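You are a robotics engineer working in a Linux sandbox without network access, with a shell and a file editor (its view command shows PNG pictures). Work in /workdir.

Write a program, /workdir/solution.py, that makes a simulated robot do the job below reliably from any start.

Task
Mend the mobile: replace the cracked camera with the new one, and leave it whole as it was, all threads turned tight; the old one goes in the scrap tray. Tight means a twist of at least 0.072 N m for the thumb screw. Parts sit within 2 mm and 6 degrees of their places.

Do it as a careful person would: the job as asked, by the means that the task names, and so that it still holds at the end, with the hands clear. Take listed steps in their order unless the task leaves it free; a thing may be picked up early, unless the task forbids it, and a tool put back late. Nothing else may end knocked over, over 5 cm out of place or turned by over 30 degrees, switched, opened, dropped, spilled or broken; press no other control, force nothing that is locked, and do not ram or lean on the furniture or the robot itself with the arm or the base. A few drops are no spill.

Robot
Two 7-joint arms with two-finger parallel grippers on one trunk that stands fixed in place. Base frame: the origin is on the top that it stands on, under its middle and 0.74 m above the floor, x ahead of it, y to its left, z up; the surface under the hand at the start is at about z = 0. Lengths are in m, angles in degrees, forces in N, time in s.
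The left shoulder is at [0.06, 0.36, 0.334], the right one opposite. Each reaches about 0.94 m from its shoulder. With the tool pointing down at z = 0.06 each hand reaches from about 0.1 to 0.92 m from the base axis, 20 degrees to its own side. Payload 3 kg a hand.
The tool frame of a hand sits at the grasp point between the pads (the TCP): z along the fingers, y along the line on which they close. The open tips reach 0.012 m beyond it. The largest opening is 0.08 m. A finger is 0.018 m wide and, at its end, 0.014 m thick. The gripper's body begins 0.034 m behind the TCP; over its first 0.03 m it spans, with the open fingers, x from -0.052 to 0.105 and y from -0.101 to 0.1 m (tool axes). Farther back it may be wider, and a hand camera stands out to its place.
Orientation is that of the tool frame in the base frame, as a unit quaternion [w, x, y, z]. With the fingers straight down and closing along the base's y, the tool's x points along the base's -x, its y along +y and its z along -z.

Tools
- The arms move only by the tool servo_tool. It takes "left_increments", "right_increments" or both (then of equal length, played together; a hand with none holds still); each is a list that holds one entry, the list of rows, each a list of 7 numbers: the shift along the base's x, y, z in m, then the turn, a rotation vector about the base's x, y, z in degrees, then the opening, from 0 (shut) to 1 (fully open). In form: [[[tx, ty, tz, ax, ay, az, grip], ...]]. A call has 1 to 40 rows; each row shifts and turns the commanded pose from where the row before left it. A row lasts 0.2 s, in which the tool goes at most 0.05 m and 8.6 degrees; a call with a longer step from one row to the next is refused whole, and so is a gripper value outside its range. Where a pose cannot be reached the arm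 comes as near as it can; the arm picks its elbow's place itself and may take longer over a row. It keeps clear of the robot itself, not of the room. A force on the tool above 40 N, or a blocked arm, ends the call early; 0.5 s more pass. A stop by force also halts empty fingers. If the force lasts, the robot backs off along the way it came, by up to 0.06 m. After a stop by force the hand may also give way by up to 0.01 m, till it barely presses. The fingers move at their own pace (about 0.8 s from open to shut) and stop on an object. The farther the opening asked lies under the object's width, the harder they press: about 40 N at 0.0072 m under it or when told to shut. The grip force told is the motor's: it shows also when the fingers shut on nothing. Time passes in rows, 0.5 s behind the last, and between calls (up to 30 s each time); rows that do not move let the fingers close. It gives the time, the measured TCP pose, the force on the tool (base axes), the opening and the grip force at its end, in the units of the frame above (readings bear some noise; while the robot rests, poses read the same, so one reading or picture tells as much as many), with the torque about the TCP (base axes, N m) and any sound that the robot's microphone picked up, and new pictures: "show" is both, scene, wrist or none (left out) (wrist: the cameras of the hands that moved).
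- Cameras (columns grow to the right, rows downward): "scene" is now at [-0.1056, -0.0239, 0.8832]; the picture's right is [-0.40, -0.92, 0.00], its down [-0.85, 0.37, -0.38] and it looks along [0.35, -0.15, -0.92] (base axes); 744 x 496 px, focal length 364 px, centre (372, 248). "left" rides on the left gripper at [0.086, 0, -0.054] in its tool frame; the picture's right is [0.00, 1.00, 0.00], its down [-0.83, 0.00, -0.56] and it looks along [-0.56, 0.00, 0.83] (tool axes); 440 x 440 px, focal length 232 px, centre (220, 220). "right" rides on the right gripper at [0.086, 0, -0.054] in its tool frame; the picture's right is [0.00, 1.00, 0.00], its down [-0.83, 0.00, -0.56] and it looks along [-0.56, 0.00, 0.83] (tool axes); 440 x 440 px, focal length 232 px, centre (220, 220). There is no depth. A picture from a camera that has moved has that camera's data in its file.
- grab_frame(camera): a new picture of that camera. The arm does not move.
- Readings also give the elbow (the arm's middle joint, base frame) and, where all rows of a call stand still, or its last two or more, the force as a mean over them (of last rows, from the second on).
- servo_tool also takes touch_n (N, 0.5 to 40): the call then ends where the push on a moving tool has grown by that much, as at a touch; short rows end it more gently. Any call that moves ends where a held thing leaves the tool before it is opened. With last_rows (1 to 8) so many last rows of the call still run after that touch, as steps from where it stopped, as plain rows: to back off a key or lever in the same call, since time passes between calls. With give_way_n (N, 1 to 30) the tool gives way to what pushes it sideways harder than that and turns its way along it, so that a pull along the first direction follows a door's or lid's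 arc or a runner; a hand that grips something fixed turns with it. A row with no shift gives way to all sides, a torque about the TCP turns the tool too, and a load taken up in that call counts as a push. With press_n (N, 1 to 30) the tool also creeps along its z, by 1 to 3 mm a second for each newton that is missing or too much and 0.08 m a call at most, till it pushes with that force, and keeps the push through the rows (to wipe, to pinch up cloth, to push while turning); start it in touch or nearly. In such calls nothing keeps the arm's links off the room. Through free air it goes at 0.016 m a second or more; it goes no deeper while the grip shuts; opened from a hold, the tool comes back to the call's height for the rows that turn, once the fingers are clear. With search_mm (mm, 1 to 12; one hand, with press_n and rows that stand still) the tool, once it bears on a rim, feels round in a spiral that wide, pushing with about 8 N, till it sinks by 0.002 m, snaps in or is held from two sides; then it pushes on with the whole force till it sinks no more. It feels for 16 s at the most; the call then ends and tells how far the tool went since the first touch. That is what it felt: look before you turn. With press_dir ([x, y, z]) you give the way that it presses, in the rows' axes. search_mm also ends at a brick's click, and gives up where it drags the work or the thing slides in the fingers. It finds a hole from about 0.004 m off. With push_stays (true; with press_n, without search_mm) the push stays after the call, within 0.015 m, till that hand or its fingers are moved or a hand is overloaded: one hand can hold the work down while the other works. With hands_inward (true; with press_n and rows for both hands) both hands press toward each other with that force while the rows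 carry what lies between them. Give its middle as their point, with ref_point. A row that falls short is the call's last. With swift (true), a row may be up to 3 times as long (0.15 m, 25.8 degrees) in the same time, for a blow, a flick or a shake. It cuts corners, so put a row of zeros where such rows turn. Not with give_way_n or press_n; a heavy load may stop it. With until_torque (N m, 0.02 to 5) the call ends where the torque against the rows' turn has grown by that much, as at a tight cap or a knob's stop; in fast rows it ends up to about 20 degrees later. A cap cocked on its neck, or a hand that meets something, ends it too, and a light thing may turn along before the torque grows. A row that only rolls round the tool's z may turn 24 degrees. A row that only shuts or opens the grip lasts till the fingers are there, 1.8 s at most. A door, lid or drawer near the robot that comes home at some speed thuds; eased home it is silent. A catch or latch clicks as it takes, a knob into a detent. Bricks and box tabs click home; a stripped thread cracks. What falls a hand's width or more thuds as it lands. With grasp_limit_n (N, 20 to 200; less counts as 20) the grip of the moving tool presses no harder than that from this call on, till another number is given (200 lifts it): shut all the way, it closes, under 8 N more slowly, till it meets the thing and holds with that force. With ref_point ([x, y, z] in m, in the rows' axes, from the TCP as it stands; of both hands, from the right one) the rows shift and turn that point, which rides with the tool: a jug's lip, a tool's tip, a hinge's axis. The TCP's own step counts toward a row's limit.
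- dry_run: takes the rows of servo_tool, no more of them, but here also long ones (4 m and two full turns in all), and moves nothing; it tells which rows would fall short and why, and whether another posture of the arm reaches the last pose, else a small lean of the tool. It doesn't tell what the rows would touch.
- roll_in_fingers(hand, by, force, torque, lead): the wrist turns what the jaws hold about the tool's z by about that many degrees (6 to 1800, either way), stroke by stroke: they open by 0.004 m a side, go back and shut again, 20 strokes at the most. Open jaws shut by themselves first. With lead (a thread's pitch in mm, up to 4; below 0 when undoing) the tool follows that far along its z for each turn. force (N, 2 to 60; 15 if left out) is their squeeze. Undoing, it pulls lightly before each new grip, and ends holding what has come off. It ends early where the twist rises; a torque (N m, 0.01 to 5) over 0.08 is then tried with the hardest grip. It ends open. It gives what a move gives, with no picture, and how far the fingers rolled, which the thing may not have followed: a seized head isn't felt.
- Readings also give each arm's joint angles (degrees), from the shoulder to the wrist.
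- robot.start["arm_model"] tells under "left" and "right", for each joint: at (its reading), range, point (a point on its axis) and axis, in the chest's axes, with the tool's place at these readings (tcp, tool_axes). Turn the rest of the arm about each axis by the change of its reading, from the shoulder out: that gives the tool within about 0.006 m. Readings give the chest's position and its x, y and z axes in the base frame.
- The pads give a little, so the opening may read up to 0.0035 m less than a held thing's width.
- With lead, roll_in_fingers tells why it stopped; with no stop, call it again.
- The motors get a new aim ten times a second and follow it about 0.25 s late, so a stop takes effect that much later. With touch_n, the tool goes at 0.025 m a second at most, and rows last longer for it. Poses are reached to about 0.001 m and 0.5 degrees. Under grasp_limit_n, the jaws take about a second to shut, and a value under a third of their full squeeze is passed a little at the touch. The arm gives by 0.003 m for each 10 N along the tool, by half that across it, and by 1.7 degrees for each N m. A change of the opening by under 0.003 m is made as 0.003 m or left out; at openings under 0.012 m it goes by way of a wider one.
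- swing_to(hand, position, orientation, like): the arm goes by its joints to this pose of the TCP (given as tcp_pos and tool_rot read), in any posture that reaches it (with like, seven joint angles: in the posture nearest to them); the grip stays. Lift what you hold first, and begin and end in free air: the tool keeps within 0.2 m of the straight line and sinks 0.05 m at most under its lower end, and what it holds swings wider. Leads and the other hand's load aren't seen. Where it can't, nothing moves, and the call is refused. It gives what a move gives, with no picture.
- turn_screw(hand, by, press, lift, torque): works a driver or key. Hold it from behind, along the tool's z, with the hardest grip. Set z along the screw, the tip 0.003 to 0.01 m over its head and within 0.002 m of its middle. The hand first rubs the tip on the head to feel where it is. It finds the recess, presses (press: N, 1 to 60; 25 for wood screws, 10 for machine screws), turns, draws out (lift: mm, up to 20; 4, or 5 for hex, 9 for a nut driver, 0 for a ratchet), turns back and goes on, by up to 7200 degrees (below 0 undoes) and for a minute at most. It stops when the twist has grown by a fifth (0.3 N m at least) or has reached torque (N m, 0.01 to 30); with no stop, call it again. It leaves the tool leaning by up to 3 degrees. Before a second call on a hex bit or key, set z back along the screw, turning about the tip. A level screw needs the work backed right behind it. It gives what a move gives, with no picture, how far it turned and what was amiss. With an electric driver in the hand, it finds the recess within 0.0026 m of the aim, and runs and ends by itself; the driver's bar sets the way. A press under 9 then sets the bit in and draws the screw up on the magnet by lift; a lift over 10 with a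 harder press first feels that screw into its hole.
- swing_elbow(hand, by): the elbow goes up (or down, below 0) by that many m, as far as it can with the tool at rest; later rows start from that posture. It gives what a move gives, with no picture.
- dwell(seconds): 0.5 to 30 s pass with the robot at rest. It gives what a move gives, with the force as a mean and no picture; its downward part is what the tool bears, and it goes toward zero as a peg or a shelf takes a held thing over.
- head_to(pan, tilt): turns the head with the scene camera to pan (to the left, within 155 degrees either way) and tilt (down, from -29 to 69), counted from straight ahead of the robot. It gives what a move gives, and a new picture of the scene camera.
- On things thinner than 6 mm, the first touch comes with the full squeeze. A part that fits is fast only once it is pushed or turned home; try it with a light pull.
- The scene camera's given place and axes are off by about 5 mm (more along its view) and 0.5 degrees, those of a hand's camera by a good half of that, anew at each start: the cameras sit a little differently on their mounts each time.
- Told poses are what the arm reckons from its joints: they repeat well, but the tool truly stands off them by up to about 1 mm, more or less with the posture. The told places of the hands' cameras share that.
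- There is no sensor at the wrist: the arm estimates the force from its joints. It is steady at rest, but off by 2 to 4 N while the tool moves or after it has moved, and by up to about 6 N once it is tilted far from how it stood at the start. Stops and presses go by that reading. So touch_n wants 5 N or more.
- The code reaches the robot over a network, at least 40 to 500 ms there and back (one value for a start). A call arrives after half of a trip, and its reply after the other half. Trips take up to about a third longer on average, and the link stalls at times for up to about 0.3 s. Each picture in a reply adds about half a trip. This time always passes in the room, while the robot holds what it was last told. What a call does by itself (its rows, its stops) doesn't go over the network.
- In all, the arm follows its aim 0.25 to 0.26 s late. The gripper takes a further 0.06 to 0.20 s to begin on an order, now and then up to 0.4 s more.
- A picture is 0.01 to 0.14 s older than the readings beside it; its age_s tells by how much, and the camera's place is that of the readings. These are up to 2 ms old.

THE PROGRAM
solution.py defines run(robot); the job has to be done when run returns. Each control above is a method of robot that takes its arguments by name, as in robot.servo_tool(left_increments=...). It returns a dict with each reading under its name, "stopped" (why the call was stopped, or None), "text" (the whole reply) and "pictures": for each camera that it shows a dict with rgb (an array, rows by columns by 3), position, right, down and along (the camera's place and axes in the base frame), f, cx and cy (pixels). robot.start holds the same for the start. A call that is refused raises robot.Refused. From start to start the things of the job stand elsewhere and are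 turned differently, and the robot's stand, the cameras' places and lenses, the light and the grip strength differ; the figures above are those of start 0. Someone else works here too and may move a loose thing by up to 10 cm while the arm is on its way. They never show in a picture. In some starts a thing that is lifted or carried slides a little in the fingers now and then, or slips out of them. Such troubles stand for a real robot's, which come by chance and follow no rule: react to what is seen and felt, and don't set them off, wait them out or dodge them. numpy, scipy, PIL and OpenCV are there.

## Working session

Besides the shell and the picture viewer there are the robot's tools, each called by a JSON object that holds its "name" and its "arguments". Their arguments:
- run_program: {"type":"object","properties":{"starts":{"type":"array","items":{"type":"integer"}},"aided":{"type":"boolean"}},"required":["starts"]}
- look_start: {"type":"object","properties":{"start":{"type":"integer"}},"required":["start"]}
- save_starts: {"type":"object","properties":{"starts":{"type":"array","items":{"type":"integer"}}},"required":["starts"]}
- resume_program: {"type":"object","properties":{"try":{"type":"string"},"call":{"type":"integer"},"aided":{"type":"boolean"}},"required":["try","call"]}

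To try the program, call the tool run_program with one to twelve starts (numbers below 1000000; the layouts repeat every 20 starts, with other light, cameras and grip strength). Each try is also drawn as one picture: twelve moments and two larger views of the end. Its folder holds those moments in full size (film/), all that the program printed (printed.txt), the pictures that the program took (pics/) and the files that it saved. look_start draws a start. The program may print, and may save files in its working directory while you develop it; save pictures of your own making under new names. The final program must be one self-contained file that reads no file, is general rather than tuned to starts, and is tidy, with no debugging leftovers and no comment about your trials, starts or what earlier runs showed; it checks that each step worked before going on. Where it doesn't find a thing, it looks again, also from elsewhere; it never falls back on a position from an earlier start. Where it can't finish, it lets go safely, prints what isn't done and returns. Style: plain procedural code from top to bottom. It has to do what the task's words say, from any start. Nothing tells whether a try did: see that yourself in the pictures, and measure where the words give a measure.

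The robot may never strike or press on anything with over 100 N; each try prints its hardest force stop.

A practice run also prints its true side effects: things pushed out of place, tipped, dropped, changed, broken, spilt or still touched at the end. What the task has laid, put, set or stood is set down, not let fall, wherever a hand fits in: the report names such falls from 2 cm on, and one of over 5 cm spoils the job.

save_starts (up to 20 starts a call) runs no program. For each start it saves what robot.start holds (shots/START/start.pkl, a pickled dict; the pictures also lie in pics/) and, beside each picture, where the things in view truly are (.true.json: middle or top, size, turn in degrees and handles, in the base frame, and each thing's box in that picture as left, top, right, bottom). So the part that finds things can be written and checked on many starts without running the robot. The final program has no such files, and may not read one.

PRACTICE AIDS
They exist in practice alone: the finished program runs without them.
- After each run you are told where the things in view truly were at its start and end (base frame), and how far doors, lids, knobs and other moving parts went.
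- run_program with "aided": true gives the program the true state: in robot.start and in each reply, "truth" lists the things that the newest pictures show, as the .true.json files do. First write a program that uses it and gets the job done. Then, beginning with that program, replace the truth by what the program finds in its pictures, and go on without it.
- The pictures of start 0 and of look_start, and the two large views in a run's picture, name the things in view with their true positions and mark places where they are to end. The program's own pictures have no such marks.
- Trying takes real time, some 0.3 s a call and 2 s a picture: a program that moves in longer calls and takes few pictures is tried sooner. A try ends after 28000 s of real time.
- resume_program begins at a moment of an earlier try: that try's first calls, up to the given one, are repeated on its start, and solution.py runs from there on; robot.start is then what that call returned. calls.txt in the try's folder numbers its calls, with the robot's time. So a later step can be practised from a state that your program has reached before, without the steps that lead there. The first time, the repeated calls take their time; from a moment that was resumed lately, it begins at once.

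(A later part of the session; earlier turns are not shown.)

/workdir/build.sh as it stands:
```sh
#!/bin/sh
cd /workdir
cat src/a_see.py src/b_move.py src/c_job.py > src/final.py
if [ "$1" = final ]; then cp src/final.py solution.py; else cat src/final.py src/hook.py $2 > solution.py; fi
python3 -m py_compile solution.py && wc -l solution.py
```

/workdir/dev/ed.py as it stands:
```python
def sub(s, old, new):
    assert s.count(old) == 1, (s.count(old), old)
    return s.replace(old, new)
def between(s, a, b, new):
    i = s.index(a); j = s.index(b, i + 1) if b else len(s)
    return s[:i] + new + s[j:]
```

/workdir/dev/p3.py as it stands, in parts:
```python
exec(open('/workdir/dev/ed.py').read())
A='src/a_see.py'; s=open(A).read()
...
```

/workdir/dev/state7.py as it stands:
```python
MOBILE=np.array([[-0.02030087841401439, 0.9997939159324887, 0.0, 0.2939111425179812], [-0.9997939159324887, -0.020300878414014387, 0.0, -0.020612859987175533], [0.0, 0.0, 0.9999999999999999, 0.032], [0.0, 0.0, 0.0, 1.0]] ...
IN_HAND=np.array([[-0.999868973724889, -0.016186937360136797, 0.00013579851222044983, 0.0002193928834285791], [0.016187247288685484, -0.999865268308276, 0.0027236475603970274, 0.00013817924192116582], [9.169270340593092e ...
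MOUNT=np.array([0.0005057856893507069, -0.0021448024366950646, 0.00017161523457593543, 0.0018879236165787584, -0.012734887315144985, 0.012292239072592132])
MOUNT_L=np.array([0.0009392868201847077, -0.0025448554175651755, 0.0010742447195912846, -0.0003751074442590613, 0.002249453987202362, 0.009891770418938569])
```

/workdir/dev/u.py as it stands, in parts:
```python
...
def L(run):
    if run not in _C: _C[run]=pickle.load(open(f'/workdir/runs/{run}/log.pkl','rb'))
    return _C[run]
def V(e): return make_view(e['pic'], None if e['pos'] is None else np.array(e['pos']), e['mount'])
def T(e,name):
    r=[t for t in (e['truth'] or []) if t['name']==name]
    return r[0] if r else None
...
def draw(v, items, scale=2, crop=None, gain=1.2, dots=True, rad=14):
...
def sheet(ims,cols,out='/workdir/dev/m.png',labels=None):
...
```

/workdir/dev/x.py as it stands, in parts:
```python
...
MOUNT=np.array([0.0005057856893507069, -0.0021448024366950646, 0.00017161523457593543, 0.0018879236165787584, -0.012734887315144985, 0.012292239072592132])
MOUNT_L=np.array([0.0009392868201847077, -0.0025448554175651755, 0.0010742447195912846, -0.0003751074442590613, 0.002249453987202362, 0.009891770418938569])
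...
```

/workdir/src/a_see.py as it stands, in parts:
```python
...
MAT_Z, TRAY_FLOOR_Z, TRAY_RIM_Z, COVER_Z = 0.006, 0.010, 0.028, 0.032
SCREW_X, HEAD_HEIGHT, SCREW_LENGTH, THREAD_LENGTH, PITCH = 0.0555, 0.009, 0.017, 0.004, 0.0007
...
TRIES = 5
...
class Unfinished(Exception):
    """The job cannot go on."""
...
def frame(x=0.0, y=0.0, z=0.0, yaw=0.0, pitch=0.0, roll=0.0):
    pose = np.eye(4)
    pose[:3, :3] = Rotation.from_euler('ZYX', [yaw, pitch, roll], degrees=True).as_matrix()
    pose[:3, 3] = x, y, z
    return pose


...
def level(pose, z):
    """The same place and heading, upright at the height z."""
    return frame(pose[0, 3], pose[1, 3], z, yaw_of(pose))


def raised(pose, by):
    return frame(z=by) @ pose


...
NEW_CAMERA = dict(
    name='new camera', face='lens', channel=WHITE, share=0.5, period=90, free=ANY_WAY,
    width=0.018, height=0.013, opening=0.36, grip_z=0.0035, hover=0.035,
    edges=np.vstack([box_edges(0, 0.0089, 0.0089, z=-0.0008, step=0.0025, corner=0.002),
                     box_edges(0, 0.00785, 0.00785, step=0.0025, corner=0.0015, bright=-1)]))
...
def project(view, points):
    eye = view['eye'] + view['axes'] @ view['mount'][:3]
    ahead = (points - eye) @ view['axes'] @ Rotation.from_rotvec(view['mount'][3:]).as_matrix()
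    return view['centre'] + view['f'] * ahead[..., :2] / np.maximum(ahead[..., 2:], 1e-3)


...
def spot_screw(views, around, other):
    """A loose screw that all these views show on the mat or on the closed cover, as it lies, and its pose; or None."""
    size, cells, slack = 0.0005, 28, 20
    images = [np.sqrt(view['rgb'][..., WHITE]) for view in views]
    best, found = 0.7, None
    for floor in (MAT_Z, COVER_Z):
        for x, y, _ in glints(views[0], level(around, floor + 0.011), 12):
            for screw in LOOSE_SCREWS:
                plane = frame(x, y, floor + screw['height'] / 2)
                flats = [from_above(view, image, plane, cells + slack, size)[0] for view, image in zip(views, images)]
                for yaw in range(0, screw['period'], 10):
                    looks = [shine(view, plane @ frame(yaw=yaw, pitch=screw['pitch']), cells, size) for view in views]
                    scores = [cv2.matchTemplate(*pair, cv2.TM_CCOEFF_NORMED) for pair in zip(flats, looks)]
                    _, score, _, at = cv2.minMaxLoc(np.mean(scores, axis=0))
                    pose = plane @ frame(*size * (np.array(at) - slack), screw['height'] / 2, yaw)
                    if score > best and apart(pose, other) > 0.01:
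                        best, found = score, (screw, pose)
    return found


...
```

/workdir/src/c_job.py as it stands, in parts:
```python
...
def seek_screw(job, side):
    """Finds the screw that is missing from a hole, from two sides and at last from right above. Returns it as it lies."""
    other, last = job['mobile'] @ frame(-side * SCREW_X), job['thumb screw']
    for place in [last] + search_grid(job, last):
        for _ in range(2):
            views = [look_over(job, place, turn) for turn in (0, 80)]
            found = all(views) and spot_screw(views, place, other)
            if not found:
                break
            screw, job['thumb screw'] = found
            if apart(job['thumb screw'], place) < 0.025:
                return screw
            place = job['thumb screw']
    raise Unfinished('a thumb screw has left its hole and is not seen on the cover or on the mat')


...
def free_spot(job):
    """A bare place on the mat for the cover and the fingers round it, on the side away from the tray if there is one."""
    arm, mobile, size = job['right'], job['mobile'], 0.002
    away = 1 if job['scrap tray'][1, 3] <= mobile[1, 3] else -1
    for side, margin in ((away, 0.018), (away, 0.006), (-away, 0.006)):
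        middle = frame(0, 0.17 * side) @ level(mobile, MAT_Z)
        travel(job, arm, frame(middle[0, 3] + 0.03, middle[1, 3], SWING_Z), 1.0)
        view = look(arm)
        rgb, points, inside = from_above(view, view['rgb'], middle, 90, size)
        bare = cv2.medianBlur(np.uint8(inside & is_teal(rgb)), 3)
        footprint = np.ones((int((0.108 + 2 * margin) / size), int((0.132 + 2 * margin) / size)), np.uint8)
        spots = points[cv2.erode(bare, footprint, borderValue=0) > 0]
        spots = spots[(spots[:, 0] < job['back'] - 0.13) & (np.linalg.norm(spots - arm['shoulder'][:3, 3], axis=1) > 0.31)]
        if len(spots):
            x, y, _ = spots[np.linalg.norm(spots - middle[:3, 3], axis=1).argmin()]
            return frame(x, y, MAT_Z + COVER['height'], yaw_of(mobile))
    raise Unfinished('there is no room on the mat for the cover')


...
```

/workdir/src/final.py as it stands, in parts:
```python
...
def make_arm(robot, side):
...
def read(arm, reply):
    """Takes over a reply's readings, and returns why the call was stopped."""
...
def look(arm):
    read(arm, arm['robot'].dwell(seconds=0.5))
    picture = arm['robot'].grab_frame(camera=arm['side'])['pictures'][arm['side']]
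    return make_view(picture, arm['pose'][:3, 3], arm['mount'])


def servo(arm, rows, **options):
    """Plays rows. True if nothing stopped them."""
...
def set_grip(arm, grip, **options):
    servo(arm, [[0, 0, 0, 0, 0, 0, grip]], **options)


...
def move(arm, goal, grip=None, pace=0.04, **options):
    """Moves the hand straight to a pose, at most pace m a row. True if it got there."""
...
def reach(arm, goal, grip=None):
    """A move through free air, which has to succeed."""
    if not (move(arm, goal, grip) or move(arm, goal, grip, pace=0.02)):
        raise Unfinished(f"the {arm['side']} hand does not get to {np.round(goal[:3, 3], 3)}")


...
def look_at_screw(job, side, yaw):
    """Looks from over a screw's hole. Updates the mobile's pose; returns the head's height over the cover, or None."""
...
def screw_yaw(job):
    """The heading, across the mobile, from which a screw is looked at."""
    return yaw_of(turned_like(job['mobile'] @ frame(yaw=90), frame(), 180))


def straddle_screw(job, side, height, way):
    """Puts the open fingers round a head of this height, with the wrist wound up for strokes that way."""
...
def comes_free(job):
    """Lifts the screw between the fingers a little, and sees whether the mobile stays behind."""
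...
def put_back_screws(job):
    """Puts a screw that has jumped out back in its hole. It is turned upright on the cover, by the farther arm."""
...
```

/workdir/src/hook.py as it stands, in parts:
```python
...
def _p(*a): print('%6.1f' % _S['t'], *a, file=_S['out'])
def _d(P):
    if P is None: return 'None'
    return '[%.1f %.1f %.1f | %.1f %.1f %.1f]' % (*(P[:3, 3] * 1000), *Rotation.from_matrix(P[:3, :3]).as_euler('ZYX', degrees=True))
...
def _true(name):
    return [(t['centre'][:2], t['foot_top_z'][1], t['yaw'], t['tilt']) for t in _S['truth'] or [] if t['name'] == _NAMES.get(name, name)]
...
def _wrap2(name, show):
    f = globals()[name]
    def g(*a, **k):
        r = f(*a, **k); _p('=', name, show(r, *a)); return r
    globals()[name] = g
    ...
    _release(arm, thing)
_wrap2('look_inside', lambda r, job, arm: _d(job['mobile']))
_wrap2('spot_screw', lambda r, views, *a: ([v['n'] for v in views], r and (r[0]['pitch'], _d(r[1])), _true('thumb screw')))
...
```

View /workdir/dev/m.png

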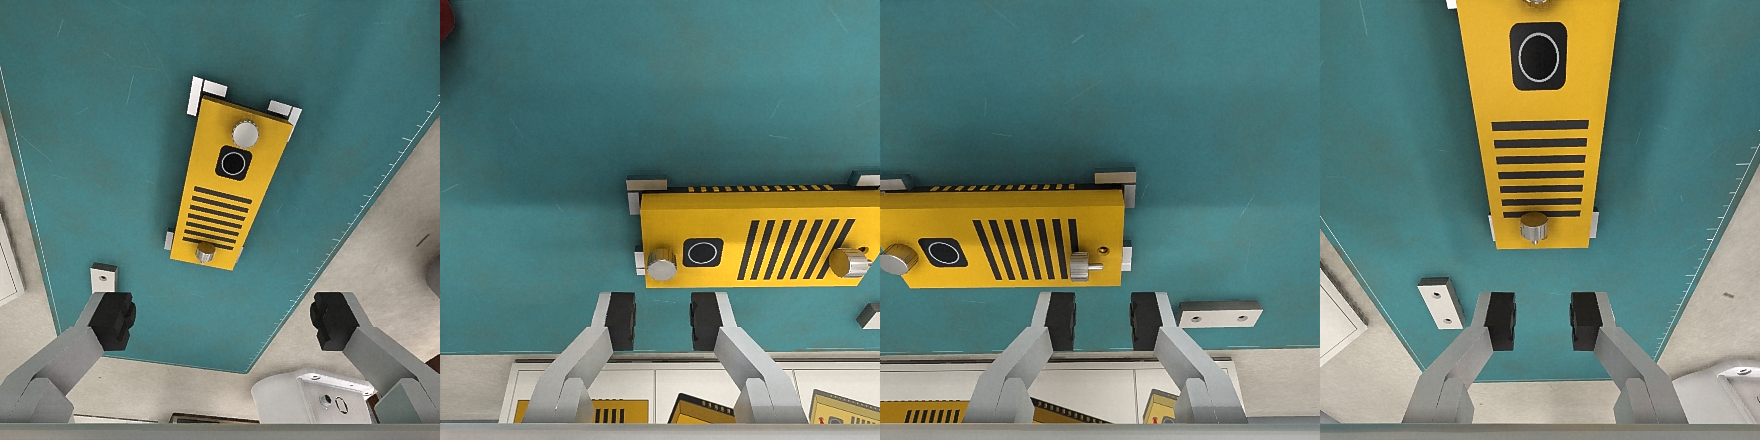

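```bash
cd /workdir && python3 - <<'E'
exec(open('dev/ed.py').read())
s=open('src/a_see.py').read()
s=sub(s,"best, found = 0.7, None","best, found = 0.78, None")
open('src/a_see.py','w').write(s)
s=open('src/hook.py').read()
s=sub(s,"_wrap2('look_inside', lambda r, job, arm: _d(job['mobile']))","_wrap2('look_inside', lambda r, job, arm, *a: _d(job['mobile']))")
open('src/hook.py','w').write(s)
E
cat > dev/x_rec.py <<'E'
def _job(robot):
    job = dict(robot=robot, left=make_arm(robot, 'left'), right=make_arm(robot, 'right'))
    job['left'].update(mount=MOUNT_L, parked=job['left']['pose'][2,3] > 0.4)
    job['right'].update(mount=MOUNT, parked=job['right']['pose'][2,3] > 0.4)
    job['mobile'] = job['cover'] = frame(0.2943, -0.0201, COVER_Z, -91.3)
    job['back'] = 0.5
    job['scrap tray'] = frame(0.164, -0.209, TRAY_FLOOR_Z, 30.7)
    return job
def _run(robot):
    job = _job(robot)
    try:
        put_back_screws(job)
        print('screws back')
    except Unfinished as e:
        print('unfinished', e)
E
cat dev/state7.py dev/x_rec.py > dev/x.py && ./build.sh hook dev/x.py
```

```text
1320 solution.py
```

{"name": "resume_program", "arguments": {"try": "037_start7", "call": 224, "aided": true}}

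```text
start 7: the program ran to its end; ended at 456 s after 59 calls; force stops 0; side effects: none; picture: runs/039_start7/film.png
truly, at the start (base frame, m): new camera middle [0.192, -0.084, 0.013], turned -132.0 degrees; yellow back cover middle [0.295, -0.02, 0.023], turned -90.0 degrees; scrap top [0.165, -0.209, 0.01], turned 30.0 degrees; rugged mobile leaflet middle [0.578, -0.037, 0.133], turned -91.0 degrees; teal work mat middle [0.31, -0.02, 0.008], turned -90.0 degrees; rugged mobile middle [0.295, -0.02, 0.018], turned -90.0 degrees
truly, at the end (base frame, m): yellow back cover middle [0.295, -0.02, 0.024], turned -90.0 degrees; thumb screw middle [0.296, 0.035, 0.037], turned 125.0 degrees; thumb screw middle [0.296, -0.076, 0.037], turned 89.0 degrees; cracked camera middle [0.164, -0.209, 0.017], turned -119.0 degrees; scrap top [0.165, -0.209, 0.01], turned 30.0 degrees; rugged mobile middle [0.296, -0.02, 0.018], turned -90.0 degrees; teal work mat middle [0.31, -0.02, 0.008], turned -90.0 degrees; scrap tray middle [0.165, -0.209, 0.017], turned 30.0 degrees; rugged mobile leaflet middle [0.578, -0.037, 0.133], turned -91.0 degrees
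screws back
```

```bash
cd /workdir && cut -c1-230 runs/039_start7/trace.txt
```

```text
 368.4   #1 move<reach<travel r [0.2961, 0.0363, 0.0747] w 0.0244 F [1.2, 0.2, -1.2] J [66, 16, -6, 144, 5, 20, 57] 
 369.5 v0 find_near look_at_screw<put_back_screws cover [293.5 -19.9 32.4 | -91.2 -0.1 -0.1] 0.90 true [([0.295, -0.02], 0.032, -90.0, 0)]
 373.4   #4 move<reach<travel r [0.2947, 0.0355, 0.0897] w 0.0244 F [0.5, 0.3, -0.5] J [47, 14, 11, 145, -7, 22, -25] 
 374.5 v1 find_near look_at_screw<put_back_screws cover [293.5 -19.9 32.1 | -91.3 -0.1 0.1] 0.87 true [([0.295, -0.02], 0.032, -90.0, 0)]
 374.5 = look_at_screw (None, [([0.296, 0.027], 0.05, 179.0, 90), ([0.294, -0.075], 0.045, 89.0, 0)])
 376.7   #7 move<reach<travel r [0.2948, 0.0353, 0.1304] w 0.0795 F [0.4, 0.8, -0.8] J [43, 7, 15, 145, -4, 28, -43] 
 380.6   #10 move<reach<travel r [0.2965, 0.0357, 0.1302] w 0.0795 F [0.5, -0.4, 0.4] J [34, 8, 24, 145, -7, 28, -121] 
 381.7 = spot_screw ([2, 3], (-90, '[295.3 23.4 47.0 | 90.0 0.0 0.0]'), [([0.296, 0.027], 0.05, 179.0, 90), ([0.294, -0.075], 0.045, 89.0, 0)])
 389.9   #13 move<reach<travel r [0.2943, 0.0238, 0.0799] w 0.0284 F [1.1, -0.3, -0.8] J [51, 14, 7, 147, -5, 20, -28] 
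 390.6   #14 move<reach<take r [0.2965, 0.0227, 0.0654] w 0.0284 F [0.4, -0.3, -1.6] J [51, 16, 6, 146, -6, 18, -27] 
 392.1   #15 move<take<lay_out_screw r [0.2947, 0.0235, 0.046] w 0.0284 F [1.6, 0.2, -0.5] J [52, 20, 5, 146, -7, 14, -26] 
 393.5   #16 set_grip<take<lay_out_screw r [0.2946, 0.0236, 0.0457] w 0.0142 F [1.4, -0.1, -1.3] J [52, 20, 5, 146, -7, 14, -26] 
 394.4   #17 move<take<lay_out_screw r [0.2947, 0.0233, 0.0538] w 0.0142 F [-0.3, 0.4, -2.0] J [52, 18, 6, 146, -7, 16, -27] 
 395.5 = check_load (True, '[-0.2 0.0 1.3 | 0.0 0.0 0.0]')
 396.2   #19 move<reach<rise_to r [0.2944, 0.0234, 0.0649] w 0.0142 F [-0.5, 0.6, -0.1] J [51, 16, 6, 146, -6, 17, -27] 
 397.4   #20 move<carry<set_down r [0.2938, -0.0196, 0.0638] w 0.0142 F [1.3, 0.6, -1.0] J [49, 13, 6, 153, -6, 14, -28] 
 398.4 = check_load (True, '[-0.2 0.0 1.3 | 0.0 0.0 0.0]')
 399.2   #22 move<set_down<lay_out_screw r [0.2937, -0.0197, 0.0612] w 0.0142 F [1.5, 0.1, -0.6] J [48, 14, 6, 153, -5, 14, -29] 
 402.4   #23 move<set_down<lay_out_screw r [0.2939, -0.0199, 0.0459] w 0.0142 F [0.7, -0.7, 1.0] J [50, 17, 4, 152, -8, 11, -28] !! stopped in row 13 (right hand): the force on the tool changed by as much as was asked; the command
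 403.3   #24 set_grip<release<release r [0.2939, -0.0199, 0.0458] w 0.029 F [0.8, -0.3, 0.3] J [50, 17, 4, 152, -8, 11, -28] 
 404.5   #25 move<release<release r [0.2931, -0.0199, 0.0809] w 0.029 F [0.8, 0.4, -0.5] J [48, 10, 7, 154, -5, 17, -30] 
 404.5 = set_down (True, '[293.5 -19.9 47.0 | 88.7 0.0 0.0]')
 407.4   #26 move<reach<travel r [0.2954, 0.0359, 0.0746] w 0.0241 F [0.3, -0.2, -0.5] J [66, 16, -6, 144, 4, 20, 57] 
 408.5 v4 find_near look_at_screw<put_back_screws cover [293.9 -20.0 32.3 | -91.2 -0.1 -0.1] 0.89 true [([0.295, -0.02], 0.032, -90.0, 0)]
 412.7   #29 move<reach<travel r [0.2953, 0.0357, 0.0903] w 0.0241 F [1.2, 0.2, -0.9] J [47, 14, 11, 145, -6, 22, -25] 
 413.7 v5 find_near look_at_screw<put_back_screws cover [294.0 -19.7 32.3 | -91.2 -0.2 0.0] 0.84 true [([0.295, -0.02], 0.032, -90.0, 0)]
 413.7 = look_at_screw (None, [([0.295, -0.016], 0.05, 179.0, 90), ([0.294, -0.075], 0.045, 89.0, 0)])
 416.3   #32 move<reach<travel r [0.2932, -0.0204, 0.1298] w 0.0799 F [1.0, 0.0, 0.2] J [41, 1, 14, 154, 0, 25, -50] 
 420.2   #35 move<reach<travel r [0.2937, -0.0203, 0.1302] w 0.0799 F [0.7, -0.3, -0.9] J [39, 1, 16, 154, 0, 25, -130] 
 421.2 = spot_screw ([6, 7], (-90, '[293.9 -20.1 47.0 | 90.0 0.0 0.0]'), [([0.295, -0.016], 0.05, 179.0, 90), ([0.294, -0.075], 0.045, 89.0, 0)])
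 428.6   #38 move<reach<travel r [0.2942, -0.02, 0.0749] w 0.0281 F [0.5, -0.6, -1.0] J [53, 11, 2, 153, -3, 16, -32] 
 430.2   #39 move<reach<take_leaning r [0.2939, -0.0246, 0.0725] w 0.0281 F [0.8, 0.3, 0.1] J [-20, 41, 67, 162, 28, -25, -84] 
 432.6   #40 move<take_leaning<stand_in_hole r [0.2939, -0.0241, 0.0471] w 0.0281 F [1.3, 1.3, 2.4] J [-15, 47, 61, 161, 25, -29, -86] 
 433.9   #41 set_grip<take_leaning<stand_in_hole r [0.2936, -0.0243, 0.0471] w 0.0139 F [-1.4, 0.7, 3.8] J [-16, 47, 61, 161, 25, -29, -86] 
 433.9 = take_leaning ('[293.9 -20.1 32.0 | 90.0 0.0 0.0]', '[293.6 -24.3 47.1 | 90.3 -32.0 -0.1]', 0.0139)
 434.7   #42 move<reach<stand_in_hole r [0.2933, -0.0248, 0.0611] w 0.0139 F [0.6, 1.2, -0.8] J [-17, 44, 64, 162, 26, -27, -84] 
 437.9   #43 move<reach<stand_in_hole r [0.2953, 0.044, 0.0554] w 0.0139 F [1.3, -1.9, 0.0] J [84, 47, -19, 99, -7, 90, -21] 
 438.9 v8 find_near stand_in_hole<put_back_screws cover [295.0 -19.7 32.2 | -90.7 -0.0 0.9] 0.92 true [([0.295, -0.02], 0.032, -90.0, 0)]
 438.9 v8 match stand_in_hole<put_back_screws thumb screw [294.8 36.0 55.6 | 88.9 -0.4 0.1] 0.78 true [([0.295, 0.037], 0.056, 125.0, 1), ([0.295, -0.075], 0.045, 89.0, 0)]
 440.7   #46 move<line_up<stand_in_hole r [0.2967, 0.0436, 0.053] w 0.0139 F [1.6, -1.1, -0.1] J [84, 48, -19, 98, -7, 90, -21] 
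 441.5   #47 move<line_up<stand_in_hole r [0.2966, 0.0437, 0.053] w 0.0139 F [1.6, -1.3, 0.0] J [84, 48, -19, 98, -7, 90, -21] 
 442.2   #48 move<line_up<stand_in_hole r [0.2963, 0.044, 0.0519] w 0.0139 F [0.9, -1.3, -0.3] J [84, 48, -19, 99, -7, 90, -21] 
 443.0   #49 move<line_up<stand_in_hole r [0.2963, 0.0439, 0.052] w 0.0139 F [0.8, -1.3, -0.2] J [84, 48, -19, 99, -7, 90, -21] 
 443.0 = line_up ('[295.6 35.8 52.0 | 89.3 0.0 0.0]', '[295.8 36.0 52.3 | 89.4 0.2 0.1]', '[-4.4 0.4 -6.5 | -0.0 -58.0 0.0]')
 444.5   #50 move<let_go_leaning<stand_in_hole r [0.2963, 0.0434, 0.0458] w 0.0142 F [0.9, -1.8, 4.0] J [84, 48, -19, 98, -7, 90, -21] 
 445.5   #51 set_grip<release<release r [0.2965, 0.0436, 0.0459] w 0.029 F [1.8, -0.4, 4.0] J [84, 48, -19, 99, -7, 89, -21] 
 446.6   #52 move<release<release r [0.2964, 0.0727, 0.0638] w 0.029 F [1.0, -0.3, 0.3] J [85, 50, -20, 92, -6, 94, -22] 
 448.8   #53 move<reach<let_go_leaning r [0.2967, 0.0731, 0.0951] w 0.029 F [1.0, -0.2, -1.5] J [76, 17, -14, 139, 9, 25, -34] 
 451.7   #54 move<reach<travel r [0.2948, 0.0359, 0.0752] w 0.0241 F [0.7, 0.8, -0.5] J [93, 19, -29, 144, 26, 22, 42] 
 452.8 v9 find_near look_at_screw<put_back_screws cover [294.3 -20.0 32.3 | -90.9 -0.1 -0.1] 0.93 true [([0.295, -0.02], 0.032, -90.0, 0)]
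 452.8 = look_at_screw ('12.9', [([0.296, 0.035], 0.045, 125.0, 0), ([0.296, -0.076], 0.045, 89.0, 0)])
 455.2   #57 move<reach<travel r [0.2927, -0.0757, 0.0747] w 0.0241 F [1.3, 0.2, 0.6] J [91, 8, -35, 161, 19, 14, 38] 
 456.3 v10 find_near look_at_screw<put_back_screws cover [295.9 -20.0 32.2 | -90.9 -0.1 -0.2] 0.91 true [([0.295, -0.02], 0.032, -90.0, 0)]
 456.3 = look_at_screw ('13.0', [([0.296, 0.035], 0.045, 125.0, 0), ([0.296, -0.076], 0.045, 89.0, 0)])
```

View /workdir/runs/039_start7/film.png

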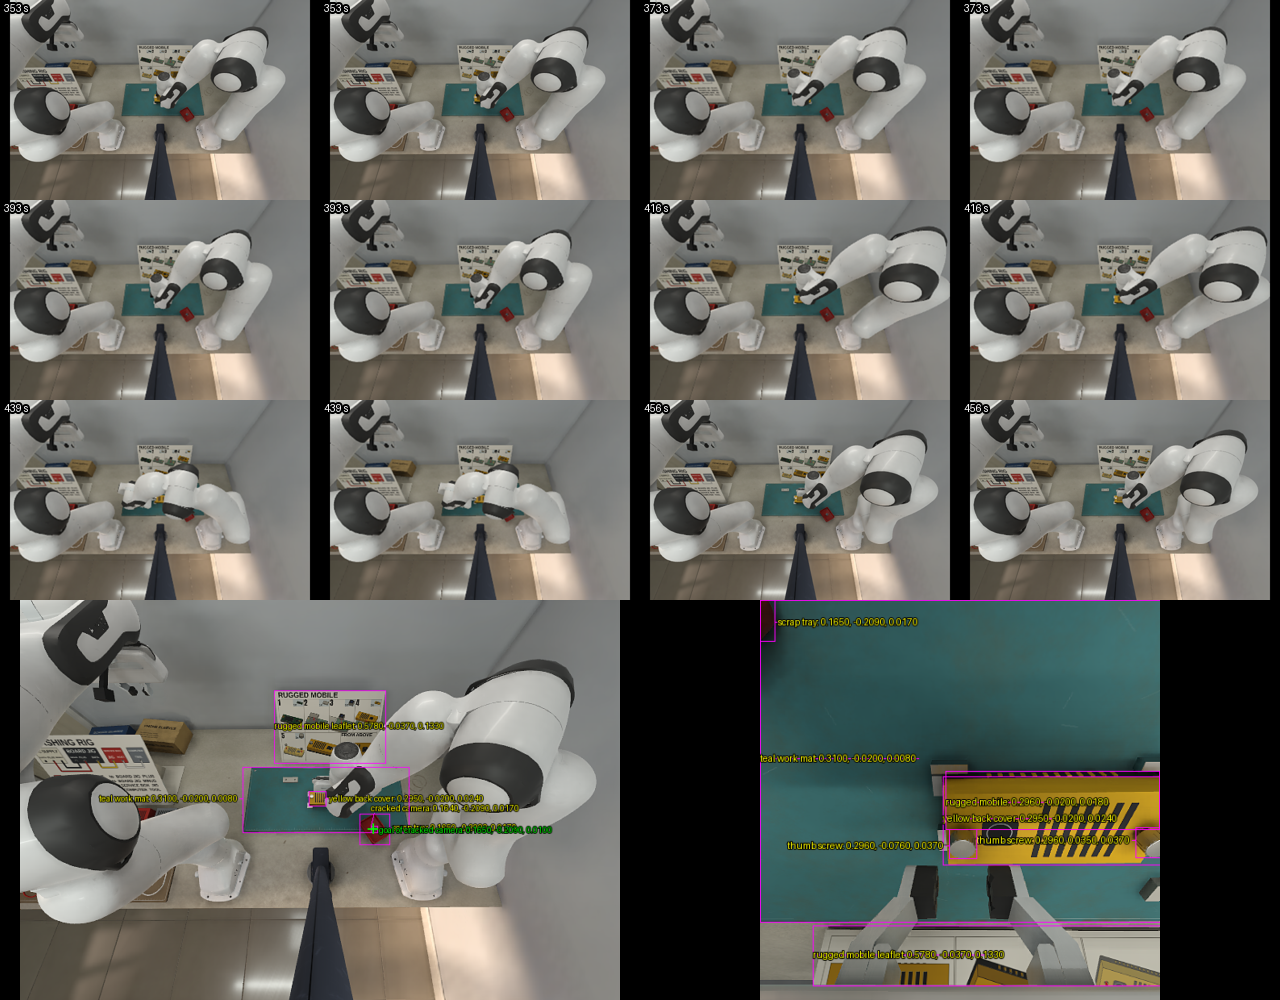

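```bash
cd /workdir && cat > dev/x_rec2.py <<'E'
def _throw(job, side, x, y, z, pitch, roll):
    arm = job['right']
    look_at_screw(job, side, screw_yaw(job))
    for _ in range(TRIES):
        straddle_screw(job, side, HEAD_HEIGHT + THREAD_LENGTH, 0)
        servo(arm, [[0, 0, 0, 0, 0, 0, 0]] + [[0, 0, 0, 0, 0, turn, 0] for turn in [-24] * 4 + [0] + [24] * 8], grasp_limit_n=20)
        if comes_free(job): break
    else:
        raise Unfinished('dev: not free')
    set_grip(arm, 0, grasp_limit_n=20)
    move(arm, raised(arm['pose'], 0.03), pace=0.003)
    g = job['mobile'] @ frame(x, y)
    yaw = 0
    reach(arm, frame(g[0, 3], g[1, 3], 0.08, yaw))
    reach(arm, frame(g[0, 3], g[1, 3], z, yaw, pitch, roll))
    set_grip(arm, 0.6)
    reach(arm, level(arm['pose'], 0.1))
    look(arm)
    _p('THROWN', side, _true('thumb screw'))
def _run(robot):
    job = _job(robot)
    try:
        put_back_screws(job)
        for case in CASES:
            _throw(job, *case)
            put_back_screws(job)
            _p('BACK', _true('thumb screw'))
        print('screws back')
    except Unfinished as e:
        print('unfinished', e)
E
cat > dev/p.py <<'E'
CASES = [(1, 0.03, -0.07, 0.04, 0, 0), (-1, -0.12, -0.02, 0.05, 20, 0), (1, 0.12, 0.03, 0.06, 0, 15)]
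E
cat dev/state7.py dev/x_rec.py dev/x_rec2.py dev/p.py > dev/x.py && ./build.sh hook dev/x.py
```

```text
1351 solution.py
```

{"name": "resume_program", "arguments": {"try": "037_start7", "call": 224, "aided": true}}

```text
start 7: the program ran to its end; ended at 652 s after 169 calls; force stops 0; side effects: none; picture: runs/040_start7/film.png
truly, at the start (base frame, m): new camera middle [0.192, -0.084, 0.013], turned -132.0 degrees; yellow back cover middle [0.295, -0.02, 0.023], turned -90.0 degrees; scrap top [0.165, -0.209, 0.01], turned 30.0 degrees; rugged mobile leaflet middle [0.578, -0.037, 0.133], turned -91.0 degrees; teal work mat middle [0.31, -0.02, 0.008], turned -90.0 degrees; rugged mobile middle [0.295, -0.02, 0.018], turned -90.0 degrees
truly, at the end (base frame, m): yellow back cover middle [0.295, -0.019, 0.024], turned -91.0 degrees; cracked camera middle [0.164, -0.209, 0.017], turned -119.0 degrees; scrap top [0.165, -0.209, 0.01], turned 30.0 degrees; teal work mat middle [0.31, -0.02, 0.008], turned -90.0 degrees; rugged mobile middle [0.295, -0.02, 0.018], turned -91.0 degrees; rugged mobile leaflet middle [0.578, -0.037, 0.133], turned -91.0 degrees
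unfinished a thumb screw has left its hole and is not seen on the cover or on the mat
```

```bash
cd /workdir && grep -v "^ *[0-9.]*   #" runs/040_start7/trace.txt | sed -n '16,200p' | cut -c1-200; grep '!!' runs/040_start7/trace.txt | cut -c1-200
```

```text
 453.5 v9 find_near look_at_screw<put_back_screws cover [293.9 -19.5 32.3 | -91.2 -0.1 -0.1] 0.92 true [([0.295, -0.019], 0.032, -90.0, 0)]
 453.5 = look_at_screw ('12.9', [([0.296, 0.036], 0.045, 126.0, 0), ([0.294, -0.075], 0.045, 88.0, 0)])
 456.9 v10 find_near look_at_screw<put_back_screws cover [295.6 -19.4 32.0 | -91.4 -0.2 -0.1] 0.92 true [([0.295, -0.019], 0.032, -90.0, 0)]
 456.9 = look_at_screw ('12.8', [([0.296, 0.036], 0.045, 126.0, 0), ([0.294, -0.075], 0.045, 88.0, 0)])
 460.2 v11 find_near look_at_screw cover [295.7 -19.3 32.0 | -91.3 -0.1 -0.2] 0.94 true [([0.295, -0.019], 0.032, -90.0, 0)]
 460.2 = look_at_screw ('12.7', [([0.296, 0.036], 0.045, 126.0, 0), ([0.294, -0.075], 0.045, 88.0, 0)])
 473.6 v12 find_near comes_free cover [295.6 -19.9 32.2 | -91.5 0.2 0.0] 0.78 true [([0.295, -0.019], 0.032, -91.0, 0)]
 477.0 = comes_free True
 490.9 THROWN 1 [([0.296, 0.036], 0.045, 126.0, 0), ([0.225, -0.047], 0.023, -7.0, 0)]
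 493.1 v14 find_near look_at_screw<put_back_screws cover [293.7 -19.4 32.3 | -91.4 -0.1 -0.1] 0.94 true [([0.295, -0.019], 0.032, -91.0, 0)]
 493.1 = look_at_screw ('12.7', [([0.296, 0.036], 0.045, 126.0, 0), ([0.225, -0.047], 0.023, -7.0, 0)])
 497.2 v15 find_near look_at_screw<put_back_screws cover [295.5 -19.8 32.2 | -91.5 -0.2 -0.1] 0.94 true [([0.295, -0.019], 0.032, -91.0, 0)]
 502.4 v16 find_near look_at_screw<put_back_screws cover [295.2 -19.8 32.1 | -91.6 -0.1 0.2] 0.83 true [([0.295, -0.019], 0.032, -91.0, 0)]
 502.4 = look_at_screw (None, [([0.296, 0.036], 0.045, 126.0, 0), ([0.225, -0.047], 0.023, -7.0, 0)])
 509.7 = spot_screw ([17, 18], (-90, '[221.7 -42.1 21.0 | -150.0 0.0 0.0]'), [([0.296, 0.036], 0.045, 126.0, 0), ([0.225, -0.047], 0.023, -7.0, 0)])
 521.6 = spot_screw ([19, 20], None, [([0.296, 0.036], 0.045, 126.0, 0), ([0.225, -0.047], 0.023, -7.0, 0)])
 535.1 = spot_screw ([21, 22], None, [([0.296, 0.036], 0.045, 126.0, 0), ([0.225, -0.047], 0.023, -7.0, 0)])
 550.3 = spot_screw ([23, 24], None, [([0.296, 0.036], 0.045, 126.0, 0), ([0.225, -0.047], 0.023, -7.0, 0)])
 568.1 = spot_screw ([25, 26], (-90, '[222.7 -45.8 21.0 | 20.0 0.0 0.0]'), [([0.296, 0.036], 0.045, 126.0, 0), ([0.225, -0.047], 0.023, -7.0, 0)])
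 581.4 = spot_screw ([27, 28], None, [([0.296, 0.036], 0.045, 126.0, 0), ([0.225, -0.047], 0.023, -7.0, 0)])
 592.7 = spot_screw ([29, 30], None, [([0.296, 0.036], 0.045, 126.0, 0), ([0.225, -0.047], 0.023, -7.0, 0)])
 607.9 = spot_screw ([31, 32], None, [([0.296, 0.036], 0.045, 126.0, 0), ([0.225, -0.047], 0.023, -7.0, 0)])
 621.5 = spot_screw ([33, 34], None, [([0.296, 0.036], 0.045, 126.0, 0)])
 639.6 = spot_screw ([35, 36], None, [([0.296, 0.036], 0.045, 126.0, 0)])
 652.2 = spot_screw ([37, 38], None, [([0.296, 0.036], 0.045, 126.0, 0)])
 403.4   #23 move<set_down<lay_out_screw r [0.2935, -0.0199, 0.0451] w 0.0142 F [0.1, -0.2, 1.0] J [50, 17, 4, 152, -8, 11, -27] !! stopped in row 13 (right hand): the force on the tool changed by as 
```

```bash
cd /workdir && grep -n "" runs/040_start7/calls.txt | sed -n '278,312p' | cut -c1-150; grep "^ *[0-9.]*   #" runs/040_start7/trace.txt | awk '$1>470 && $1<495' | cut -c1-170
```

```text
278:278 453.6 s grab_frame
279:279 455.8 s servo_tool
280:280 456.9 s dwell
281:281 456.9 s grab_frame
282:282 459.1 s servo_tool
283:283 460.2 s dwell
284:284 460.2 s grab_frame
285:285 464.6 s servo_tool
286:286 465.4 s servo_tool
287:287 466.7 s servo_tool
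288:288 470.7 s servo_tool
289:289 471.4 s servo_tool
290:290 472.6 s servo_tool
291:291 473.6 s dwell
292:292 473.6 s grab_frame
293:293 476.1 s servo_tool
294:294 477.0 s servo_tool
295:295 478.8 s servo_tool
296:296 481.3 s servo_tool
297:297 486.8 s servo_tool
298:298 487.7 s servo_tool
299:299 488.9 s servo_tool
300:300 489.8 s servo_tool
301:301 490.9 s dwell
302:302 490.9 s grab_frame
303:303 492.1 s servo_tool
304:304 493.1 s dwell
305:305 493.2 s grab_frame
306:306 496.2 s servo_tool
307:307 497.2 s dwell
308:308 497.3 s grab_frame
309:309 501.4 s servo_tool
310:310 502.4 s dwell
311:311 502.5 s grab_frame
312:312 504.8 s servo_tool
 470.7   #64  r [0.2937, -0.075, 0.0496] w 0.0142 F [0.1, 0.3, -0.4] J [48, 12, 2, 160, -2, 7, -139] 
 471.4   #65 set_grip<comes_free r [0.2936, -0.0751, 0.0495] w 0.0142 F [0.1, 0.4, -0.4] J [48, 12, 2, 160, -2, 7, -139] 
 472.6   #66 move<comes_free r [0.294, -0.0753, 0.0516] w 0.0142 F [1.2, -0.2, 0.2] J [48, 12, 2, 160, -2, 8, -139] 
 476.1   #69 move<comes_free r [0.2939, -0.0751, 0.0498] w 0.0142 F [0.7, 0.5, -0.3] J [48, 12, 2, 160, -2, 7, -139] 
 477.0   #70 set_grip<comes_free r [0.2939, -0.0751, 0.0498] w 0.0244 F [0.8, 0.4, -0.2] J [48, 12, 2, 160, -2, 7, -139] 
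 478.8   #71 set_grip r [0.2939, -0.0751, 0.0497] w 0.0142 F [0.7, 0.5, -0.2] J [48, 12, 2, 160, -2, 7, -139] 
 481.3   #72 move r [0.2934, -0.075, 0.0794] w 0.0142 F [1.1, 0.3, -1.1] J [47, 5, 3, 162, -1, 13, -140] 
 486.8   #73 move<reach r [0.2261, -0.0482, 0.0806] w 0.0142 F [2.5, 0.4, -0.4] J [69, 4, -7, 164, 2, 12, 60] 
 487.7   #74 move<reach r [0.2245, -0.0475, 0.0397] w 0.0142 F [1.3, 1.1, -1.0] J [66, 13, -2, 162, 8, 4, 56] 
 488.9   #75 set_grip r [0.2245, -0.0476, 0.0398] w 0.0482 F [1.4, 1.2, -1.0] J [66, 13, -2, 162, 8, 4, 56] 
 489.8   #76 move<reach r [0.2244, -0.0476, 0.1] w 0.0482 F [0.6, 0.1, -1.5] J [70, -1, -8, 164, -1, 17, 63] 
 492.1   #79 move<reach<travel r [0.2974, 0.0364, 0.0747] w 0.0284 F [0.5, -0.1, -0.1] J [66, 16, -6, 144, 6, 20, 56] 
```

```bash
cd /workdir && cat > dev/x_rec3.py <<'E'
def _run(robot):
    job = _job(robot)
    arm = job['right']; arm['grip'] = 0
    try:
        x, y, z, pitch, roll = FIRST
        g = job['mobile'] @ frame(x, y)
        reach(arm, frame(g[0, 3], g[1, 3], 0.08))
        reach(arm, frame(g[0, 3], g[1, 3], z, 0, pitch, roll))
        set_grip(arm, 0.6)
        reach(arm, level(arm['pose'], 0.1))
        look(arm)
        _p('THROWN', _true('thumb screw'))
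        put_back_screws(job)
        for case in CASES:
            _throw(job, *case)
            put_back_screws(job)
            _p('BACK', _true('thumb screw'))
        print('screws back')
    except Unfinished as e:
        print('unfinished', e)
E
cat > dev/p.py <<'E'
FIRST = (0.03, -0.08, 0.04, 25, 0)
CASES = []
E
cat dev/state7.py dev/x_rec.py dev/x_rec2.py dev/x_rec3.py dev/p.py > dev/x.py && ./build.sh hook dev/x.py
```

```text
1372 solution.py
```

{"name": "resume_program", "arguments": {"try": "040_start7", "call": 297, "aided": true}}

```text
start 7: the program ran to its end; ended at 664 s after 109 calls; force stops 0; side effects: none; picture: runs/041_start7/film.png
truly, at the start (base frame, m): new camera middle [0.192, -0.084, 0.013], turned -132.0 degrees; yellow back cover middle [0.295, -0.02, 0.023], turned -90.0 degrees; scrap top [0.165, -0.209, 0.01], turned 30.0 degrees; rugged mobile leaflet middle [0.578, -0.037, 0.133], turned -91.0 degrees; teal work mat middle [0.31, -0.02, 0.008], turned -90.0 degrees; rugged mobile middle [0.295, -0.02, 0.018], turned -90.0 degrees
truly, at the end (base frame, m): yellow back cover middle [0.295, -0.02, 0.024], turned -90.0 degrees; thumb screw middle [0.295, 0.036, 0.037], turned 127.0 degrees; thumb screw middle [0.295, -0.075, 0.037], turned 65.0 degrees; cracked camera middle [0.164, -0.209, 0.017], turned -119.0 degrees; scrap top [0.165, -0.209, 0.01], turned 30.0 degrees; rugged mobile middle [0.295, -0.02, 0.018], turned -90.0 degrees; teal work mat middle [0.31, -0.02, 0.008], turned -90.0 degrees; scrap tray middle [0.165, -0.209, 0.017], turned 30.0 degrees; rugged mobile leaflet middle [0.578, -0.037, 0.133], turned -91.0 degrees
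screws back
```

```bash
cd /workdir && grep -v "^ *[0-9.]*   #" runs/041_start7/trace.txt | cut -c1-200; grep '!!' runs/041_start7/trace.txt | cut -c1-200
```

```text
 492.4 THROWN [([0.296, 0.036], 0.045, 126.0, 0), ([0.234, -0.046], 0.023, -165.0, 180)]
 495.0 v1 find_near look_at_screw<put_back_screws cover [293.6 -19.4 32.4 | -91.4 -0.0 -0.1] 0.94 true [([0.295, -0.019], 0.032, -91.0, 0)]
 495.0 = look_at_screw ('12.9', [([0.296, 0.036], 0.045, 126.0, 0), ([0.234, -0.046], 0.023, -165.0, 180)])
 498.4 v2 find_near look_at_screw<put_back_screws cover [295.5 -19.5 32.1 | -91.5 -0.2 -0.1] 0.94 true [([0.295, -0.019], 0.032, -91.0, 0)]
 503.5 v3 find_near look_at_screw<put_back_screws cover [295.4 -19.6 32.3 | -91.5 -0.0 -0.1] 0.83 true [([0.295, -0.019], 0.032, -91.0, 0)]
 503.5 = look_at_screw (None, [([0.296, 0.036], 0.045, 126.0, 0), ([0.234, -0.046], 0.023, -165.0, 180)])
 510.6 = spot_screw ([4, 5], (-180, '[234.4 -45.0 15.0 | 0.0 0.0 0.0]'), [([0.296, 0.036], 0.045, 126.0, 0), ([0.234, -0.046], 0.023, -165.0, 180)])
 523.4 = spot_screw ([6, 7], (-180, '[234.4 -46.0 15.0 | 0.0 0.0 0.0]'), [([0.296, 0.036], 0.045, 126.0, 0), ([0.234, -0.046], 0.023, -165.0, 180)])
 538.0 = check_load (True, '[0.1 0.0 -4.1 | 0.0 0.0 0.0]')
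 542.4 = check_load (True, '[0.1 0.0 -4.1 | 0.0 0.0 0.0]')
 548.5 = set_down (True, '[295.4 -19.6 41.0 | -121.5 0.0 0.0]')
 556.1 v8 find_near look_at_screw<put_back_screws cover [295.4 -19.5 32.1 | -91.5 -0.1 -0.1] 0.88 true [([0.295, -0.019], 0.032, -91.0, 0)]
 561.2 v9 find_near look_at_screw<put_back_screws cover [295.5 -19.7 32.0 | -91.5 -0.1 -0.1] 0.77 true [([0.295, -0.019], 0.032, -91.0, 0)]
 561.2 = look_at_screw (None, [([0.296, 0.036], 0.045, 126.0, 0), ([0.296, -0.019], 0.049, -87.0, 180)])
 568.5 = spot_screw ([10, 11], (-180, '[296.4 -19.3 41.0 | 0.0 0.0 0.0]'), [([0.296, 0.036], 0.045, 126.0, 0), ([0.296, -0.019], 0.049, -87.0, 180)])
 586.9 = take_leaning ('[296.4 -19.3 32.0 | -90.0 0.0 0.0]', '[296.2 -15.7 47.0 | -90.0 -32.2 -0.3]', 0.0139)
 605.4 v12 find_near look_at_screw<put_back_screws cover [294.9 -19.4 32.1 | -91.5 -0.2 -0.2] 0.89 true [([0.294, -0.019], 0.032, -91.0, 0)]
 610.6 v13 find_near look_at_screw<put_back_screws cover [295.1 -19.4 32.0 | -91.5 -0.0 0.1] 0.76 true [([0.294, -0.019], 0.032, -91.0, 0)]
 610.6 = look_at_screw (None, [([0.295, 0.036], 0.045, 126.0, 0), ([0.296, -0.025], 0.048, -1.0, 90)])
 617.8 = spot_screw ([14, 15], (-90, '[294.9 -21.3 47.0 | -90.0 0.0 0.0]'), [([0.295, 0.036], 0.045, 126.0, 0), ([0.296, -0.025], 0.048, -1.0, 90)])
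 637.7 = take_leaning ('[294.9 -21.3 32.0 | -90.0 0.0 0.0]', '[294.9 -17.2 47.0 | -90.1 -32.0 0.0]', 0.0142)
 642.7 v16 find_near stand_in_hole<put_back_screws cover [295.0 -19.5 31.9 | -90.4 -0.0 0.1] 0.91 true [([0.295, -0.02], 0.032, -91.0, 0)]
 642.7 v16 match stand_in_hole<put_back_screws thumb screw [294.2 -74.9 55.3 | -91.6 -0.1 -0.1] 0.56 true [([0.295, 0.036], 0.045, 126.0, 0), ([0.294, -0.075], 0.056, 64.0, 0)]
 649.1 = line_up ('[294.6 -75.0 52.0 | -90.4 0.0 0.0]', '[294.6 -74.8 52.0 | -90.8 0.0 -0.1]', '[-4.5 0.1 -6.5 | 0.0 -58.0 -0.0]')
 664.1 v17 find_near look_at_screw<put_back_screws cover [296.0 -20.0 32.1 | -91.0 -0.2 -0.2] 0.92 true [([0.295, -0.02], 0.032, -90.0, 0)]
 664.1 = look_at_screw ('12.6', [([0.295, 0.036], 0.045, 127.0, 0), ([0.295, -0.075], 0.045, 65.0, 0)])
 546.2   #39 move<set_down<lay_out_screw r [0.2961, -0.0193, 0.0447] w 0.0142 F [0.0, 1.0, -0.4] J [42, 17, 10, 152, -15, 12, -172] !! stopped in row 12 (right hand): the force on the tool changed by 
```

```bash
cd /workdir && awk 'length>120{print FILENAME": "FNR": "length}' src/a_see.py src/b_move.py src/c_job.py; python3 -m pyflakes src/final.py 2>&1 | head; python3 - <<'E'
import re,ast
s=open('/workdir/src/final.py').read()
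t=ast.parse(s)
names=[]
for n in t.body:
    if isinstance(n,ast.FunctionDef): names.append(n.name)
    elif isinstance(n,ast.Assign):
        for x in n.targets:
            names+= [y.id for y in ast.walk(x) if isinstance(y,ast.Name)]
for n in names:
    c=len(re.findall(r'\b'+n+r'\b',s))
    if c<2: print('unused',n)
E
python3 - <<'E'
exec(open('/workdir/dev/u.py').read())
Lg=L('037_start7')
ims=[];labs=[]
for i,e in enumerate(Lg):
    if 'inspect' in e['tag'] and ('seat_new' in e['tag'] or 'scrap_old' in e['tag']) or 'look_inside' in e['tag']:
        v=V(e)
        for nm in ('new camera','cracked camera'):
            t=T(e,nm)
            if t and len(ims)<8:
                P=frame(*t['centre'][:2],t['foot_top_z'][1])
                c=project(v,P[:3,3])
                if (c>50).all() and (c<390).all() and np.linalg.norm(v['eye']-P[:3,3])<0.2:
                    ims.append(draw(v,[(NEW_CAMERA,P)],scale=5,crop=36,dots=False)); labs.append(f'{i} {nm} {t["yaw"]}')
sheet(ims,4,labels=labs)
E
```

```text
src/c_job.py: 111: 122
src/c_job.py: 254: 121
src/c_job.py: 265: 123
python3.13: No module named pyflakes
unused run
```

View /workdir/dev/m.png

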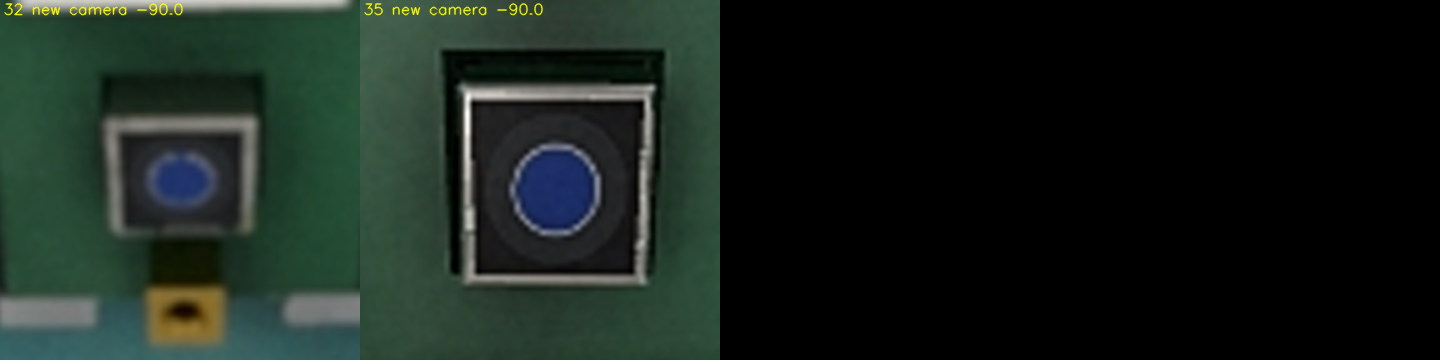

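```bash
cd /workdir && python3 - <<'E'
exec(open('dev/ed.py').read())
s=open('src/c_job.py').read()
s=sub(s,'"""Finds the screw that is missing from a hole, from two sides and at last from right above. Returns it as it lies."""',
 '"""Finds the screw that is missing from a hole, and looks again from right over it. Returns it as it lies."""')
s=sub(s,'"""A bare place on the mat for the cover and the fingers round it, on the side away from the tray if there is one."""',
 '"""A bare place on the mat for the cover and the fingers round it, if possible on the side away from the tray."""')
s=sub(s,"""        spots = spots[(spots[:, 0] < job['back'] - 0.13) & (np.linalg.norm(spots - arm['shoulder'][:3, 3], axis=1) > 0.31)]
""","""        spots = spots[spots[:, 0] < job['back'] - 0.13]
        spots = spots[np.linalg.norm(spots - arm['shoulder'][:3, 3], axis=1) > 0.31]
""")
open('src/c_job.py','w').write(s)
E
./build.sh
```

```text
1302 solution.py
```

{"name": "run_program", "arguments": {"starts": [41], "aided": true}}

```text
start 41: the program ran to its end; ended at 589 s after 297 calls; force stops 0; side effects: none; picture: runs/042_start41/film.png
truly, at the start (base frame, m): new camera middle [0.162, -0.102, 0.013], turned -5.0 degrees; yellow back cover middle [0.295, 0.08, 0.023], turned -90.0 degrees; scrap top [0.254, -0.112, 0.01], turned -114.0 degrees; rugged mobile leaflet middle [0.578, 0.106, 0.133], turned -89.0 degrees; scrap tray middle [0.254, -0.112, 0.017], turned -114.0 degrees; rugged mobile middle [0.295, 0.08, 0.018], turned -90.0 degrees; teal work mat middle [0.31, 0.08, 0.008], turned -90.0 degrees
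truly, at the end (base frame, m): thick phone battery middle [0.295, 0.099, 0.021], turned -90.0 degrees; new camera middle [0.295, 0.048, 0.022], turned 90.0 degrees; yellow back cover middle [0.295, 0.081, 0.023], turned -91.0 degrees; cracked camera middle [0.254, -0.112, 0.017], turned -54.0 degrees; scrap top [0.254, -0.112, 0.01], turned -114.0 degrees
The mobile is mended.
```

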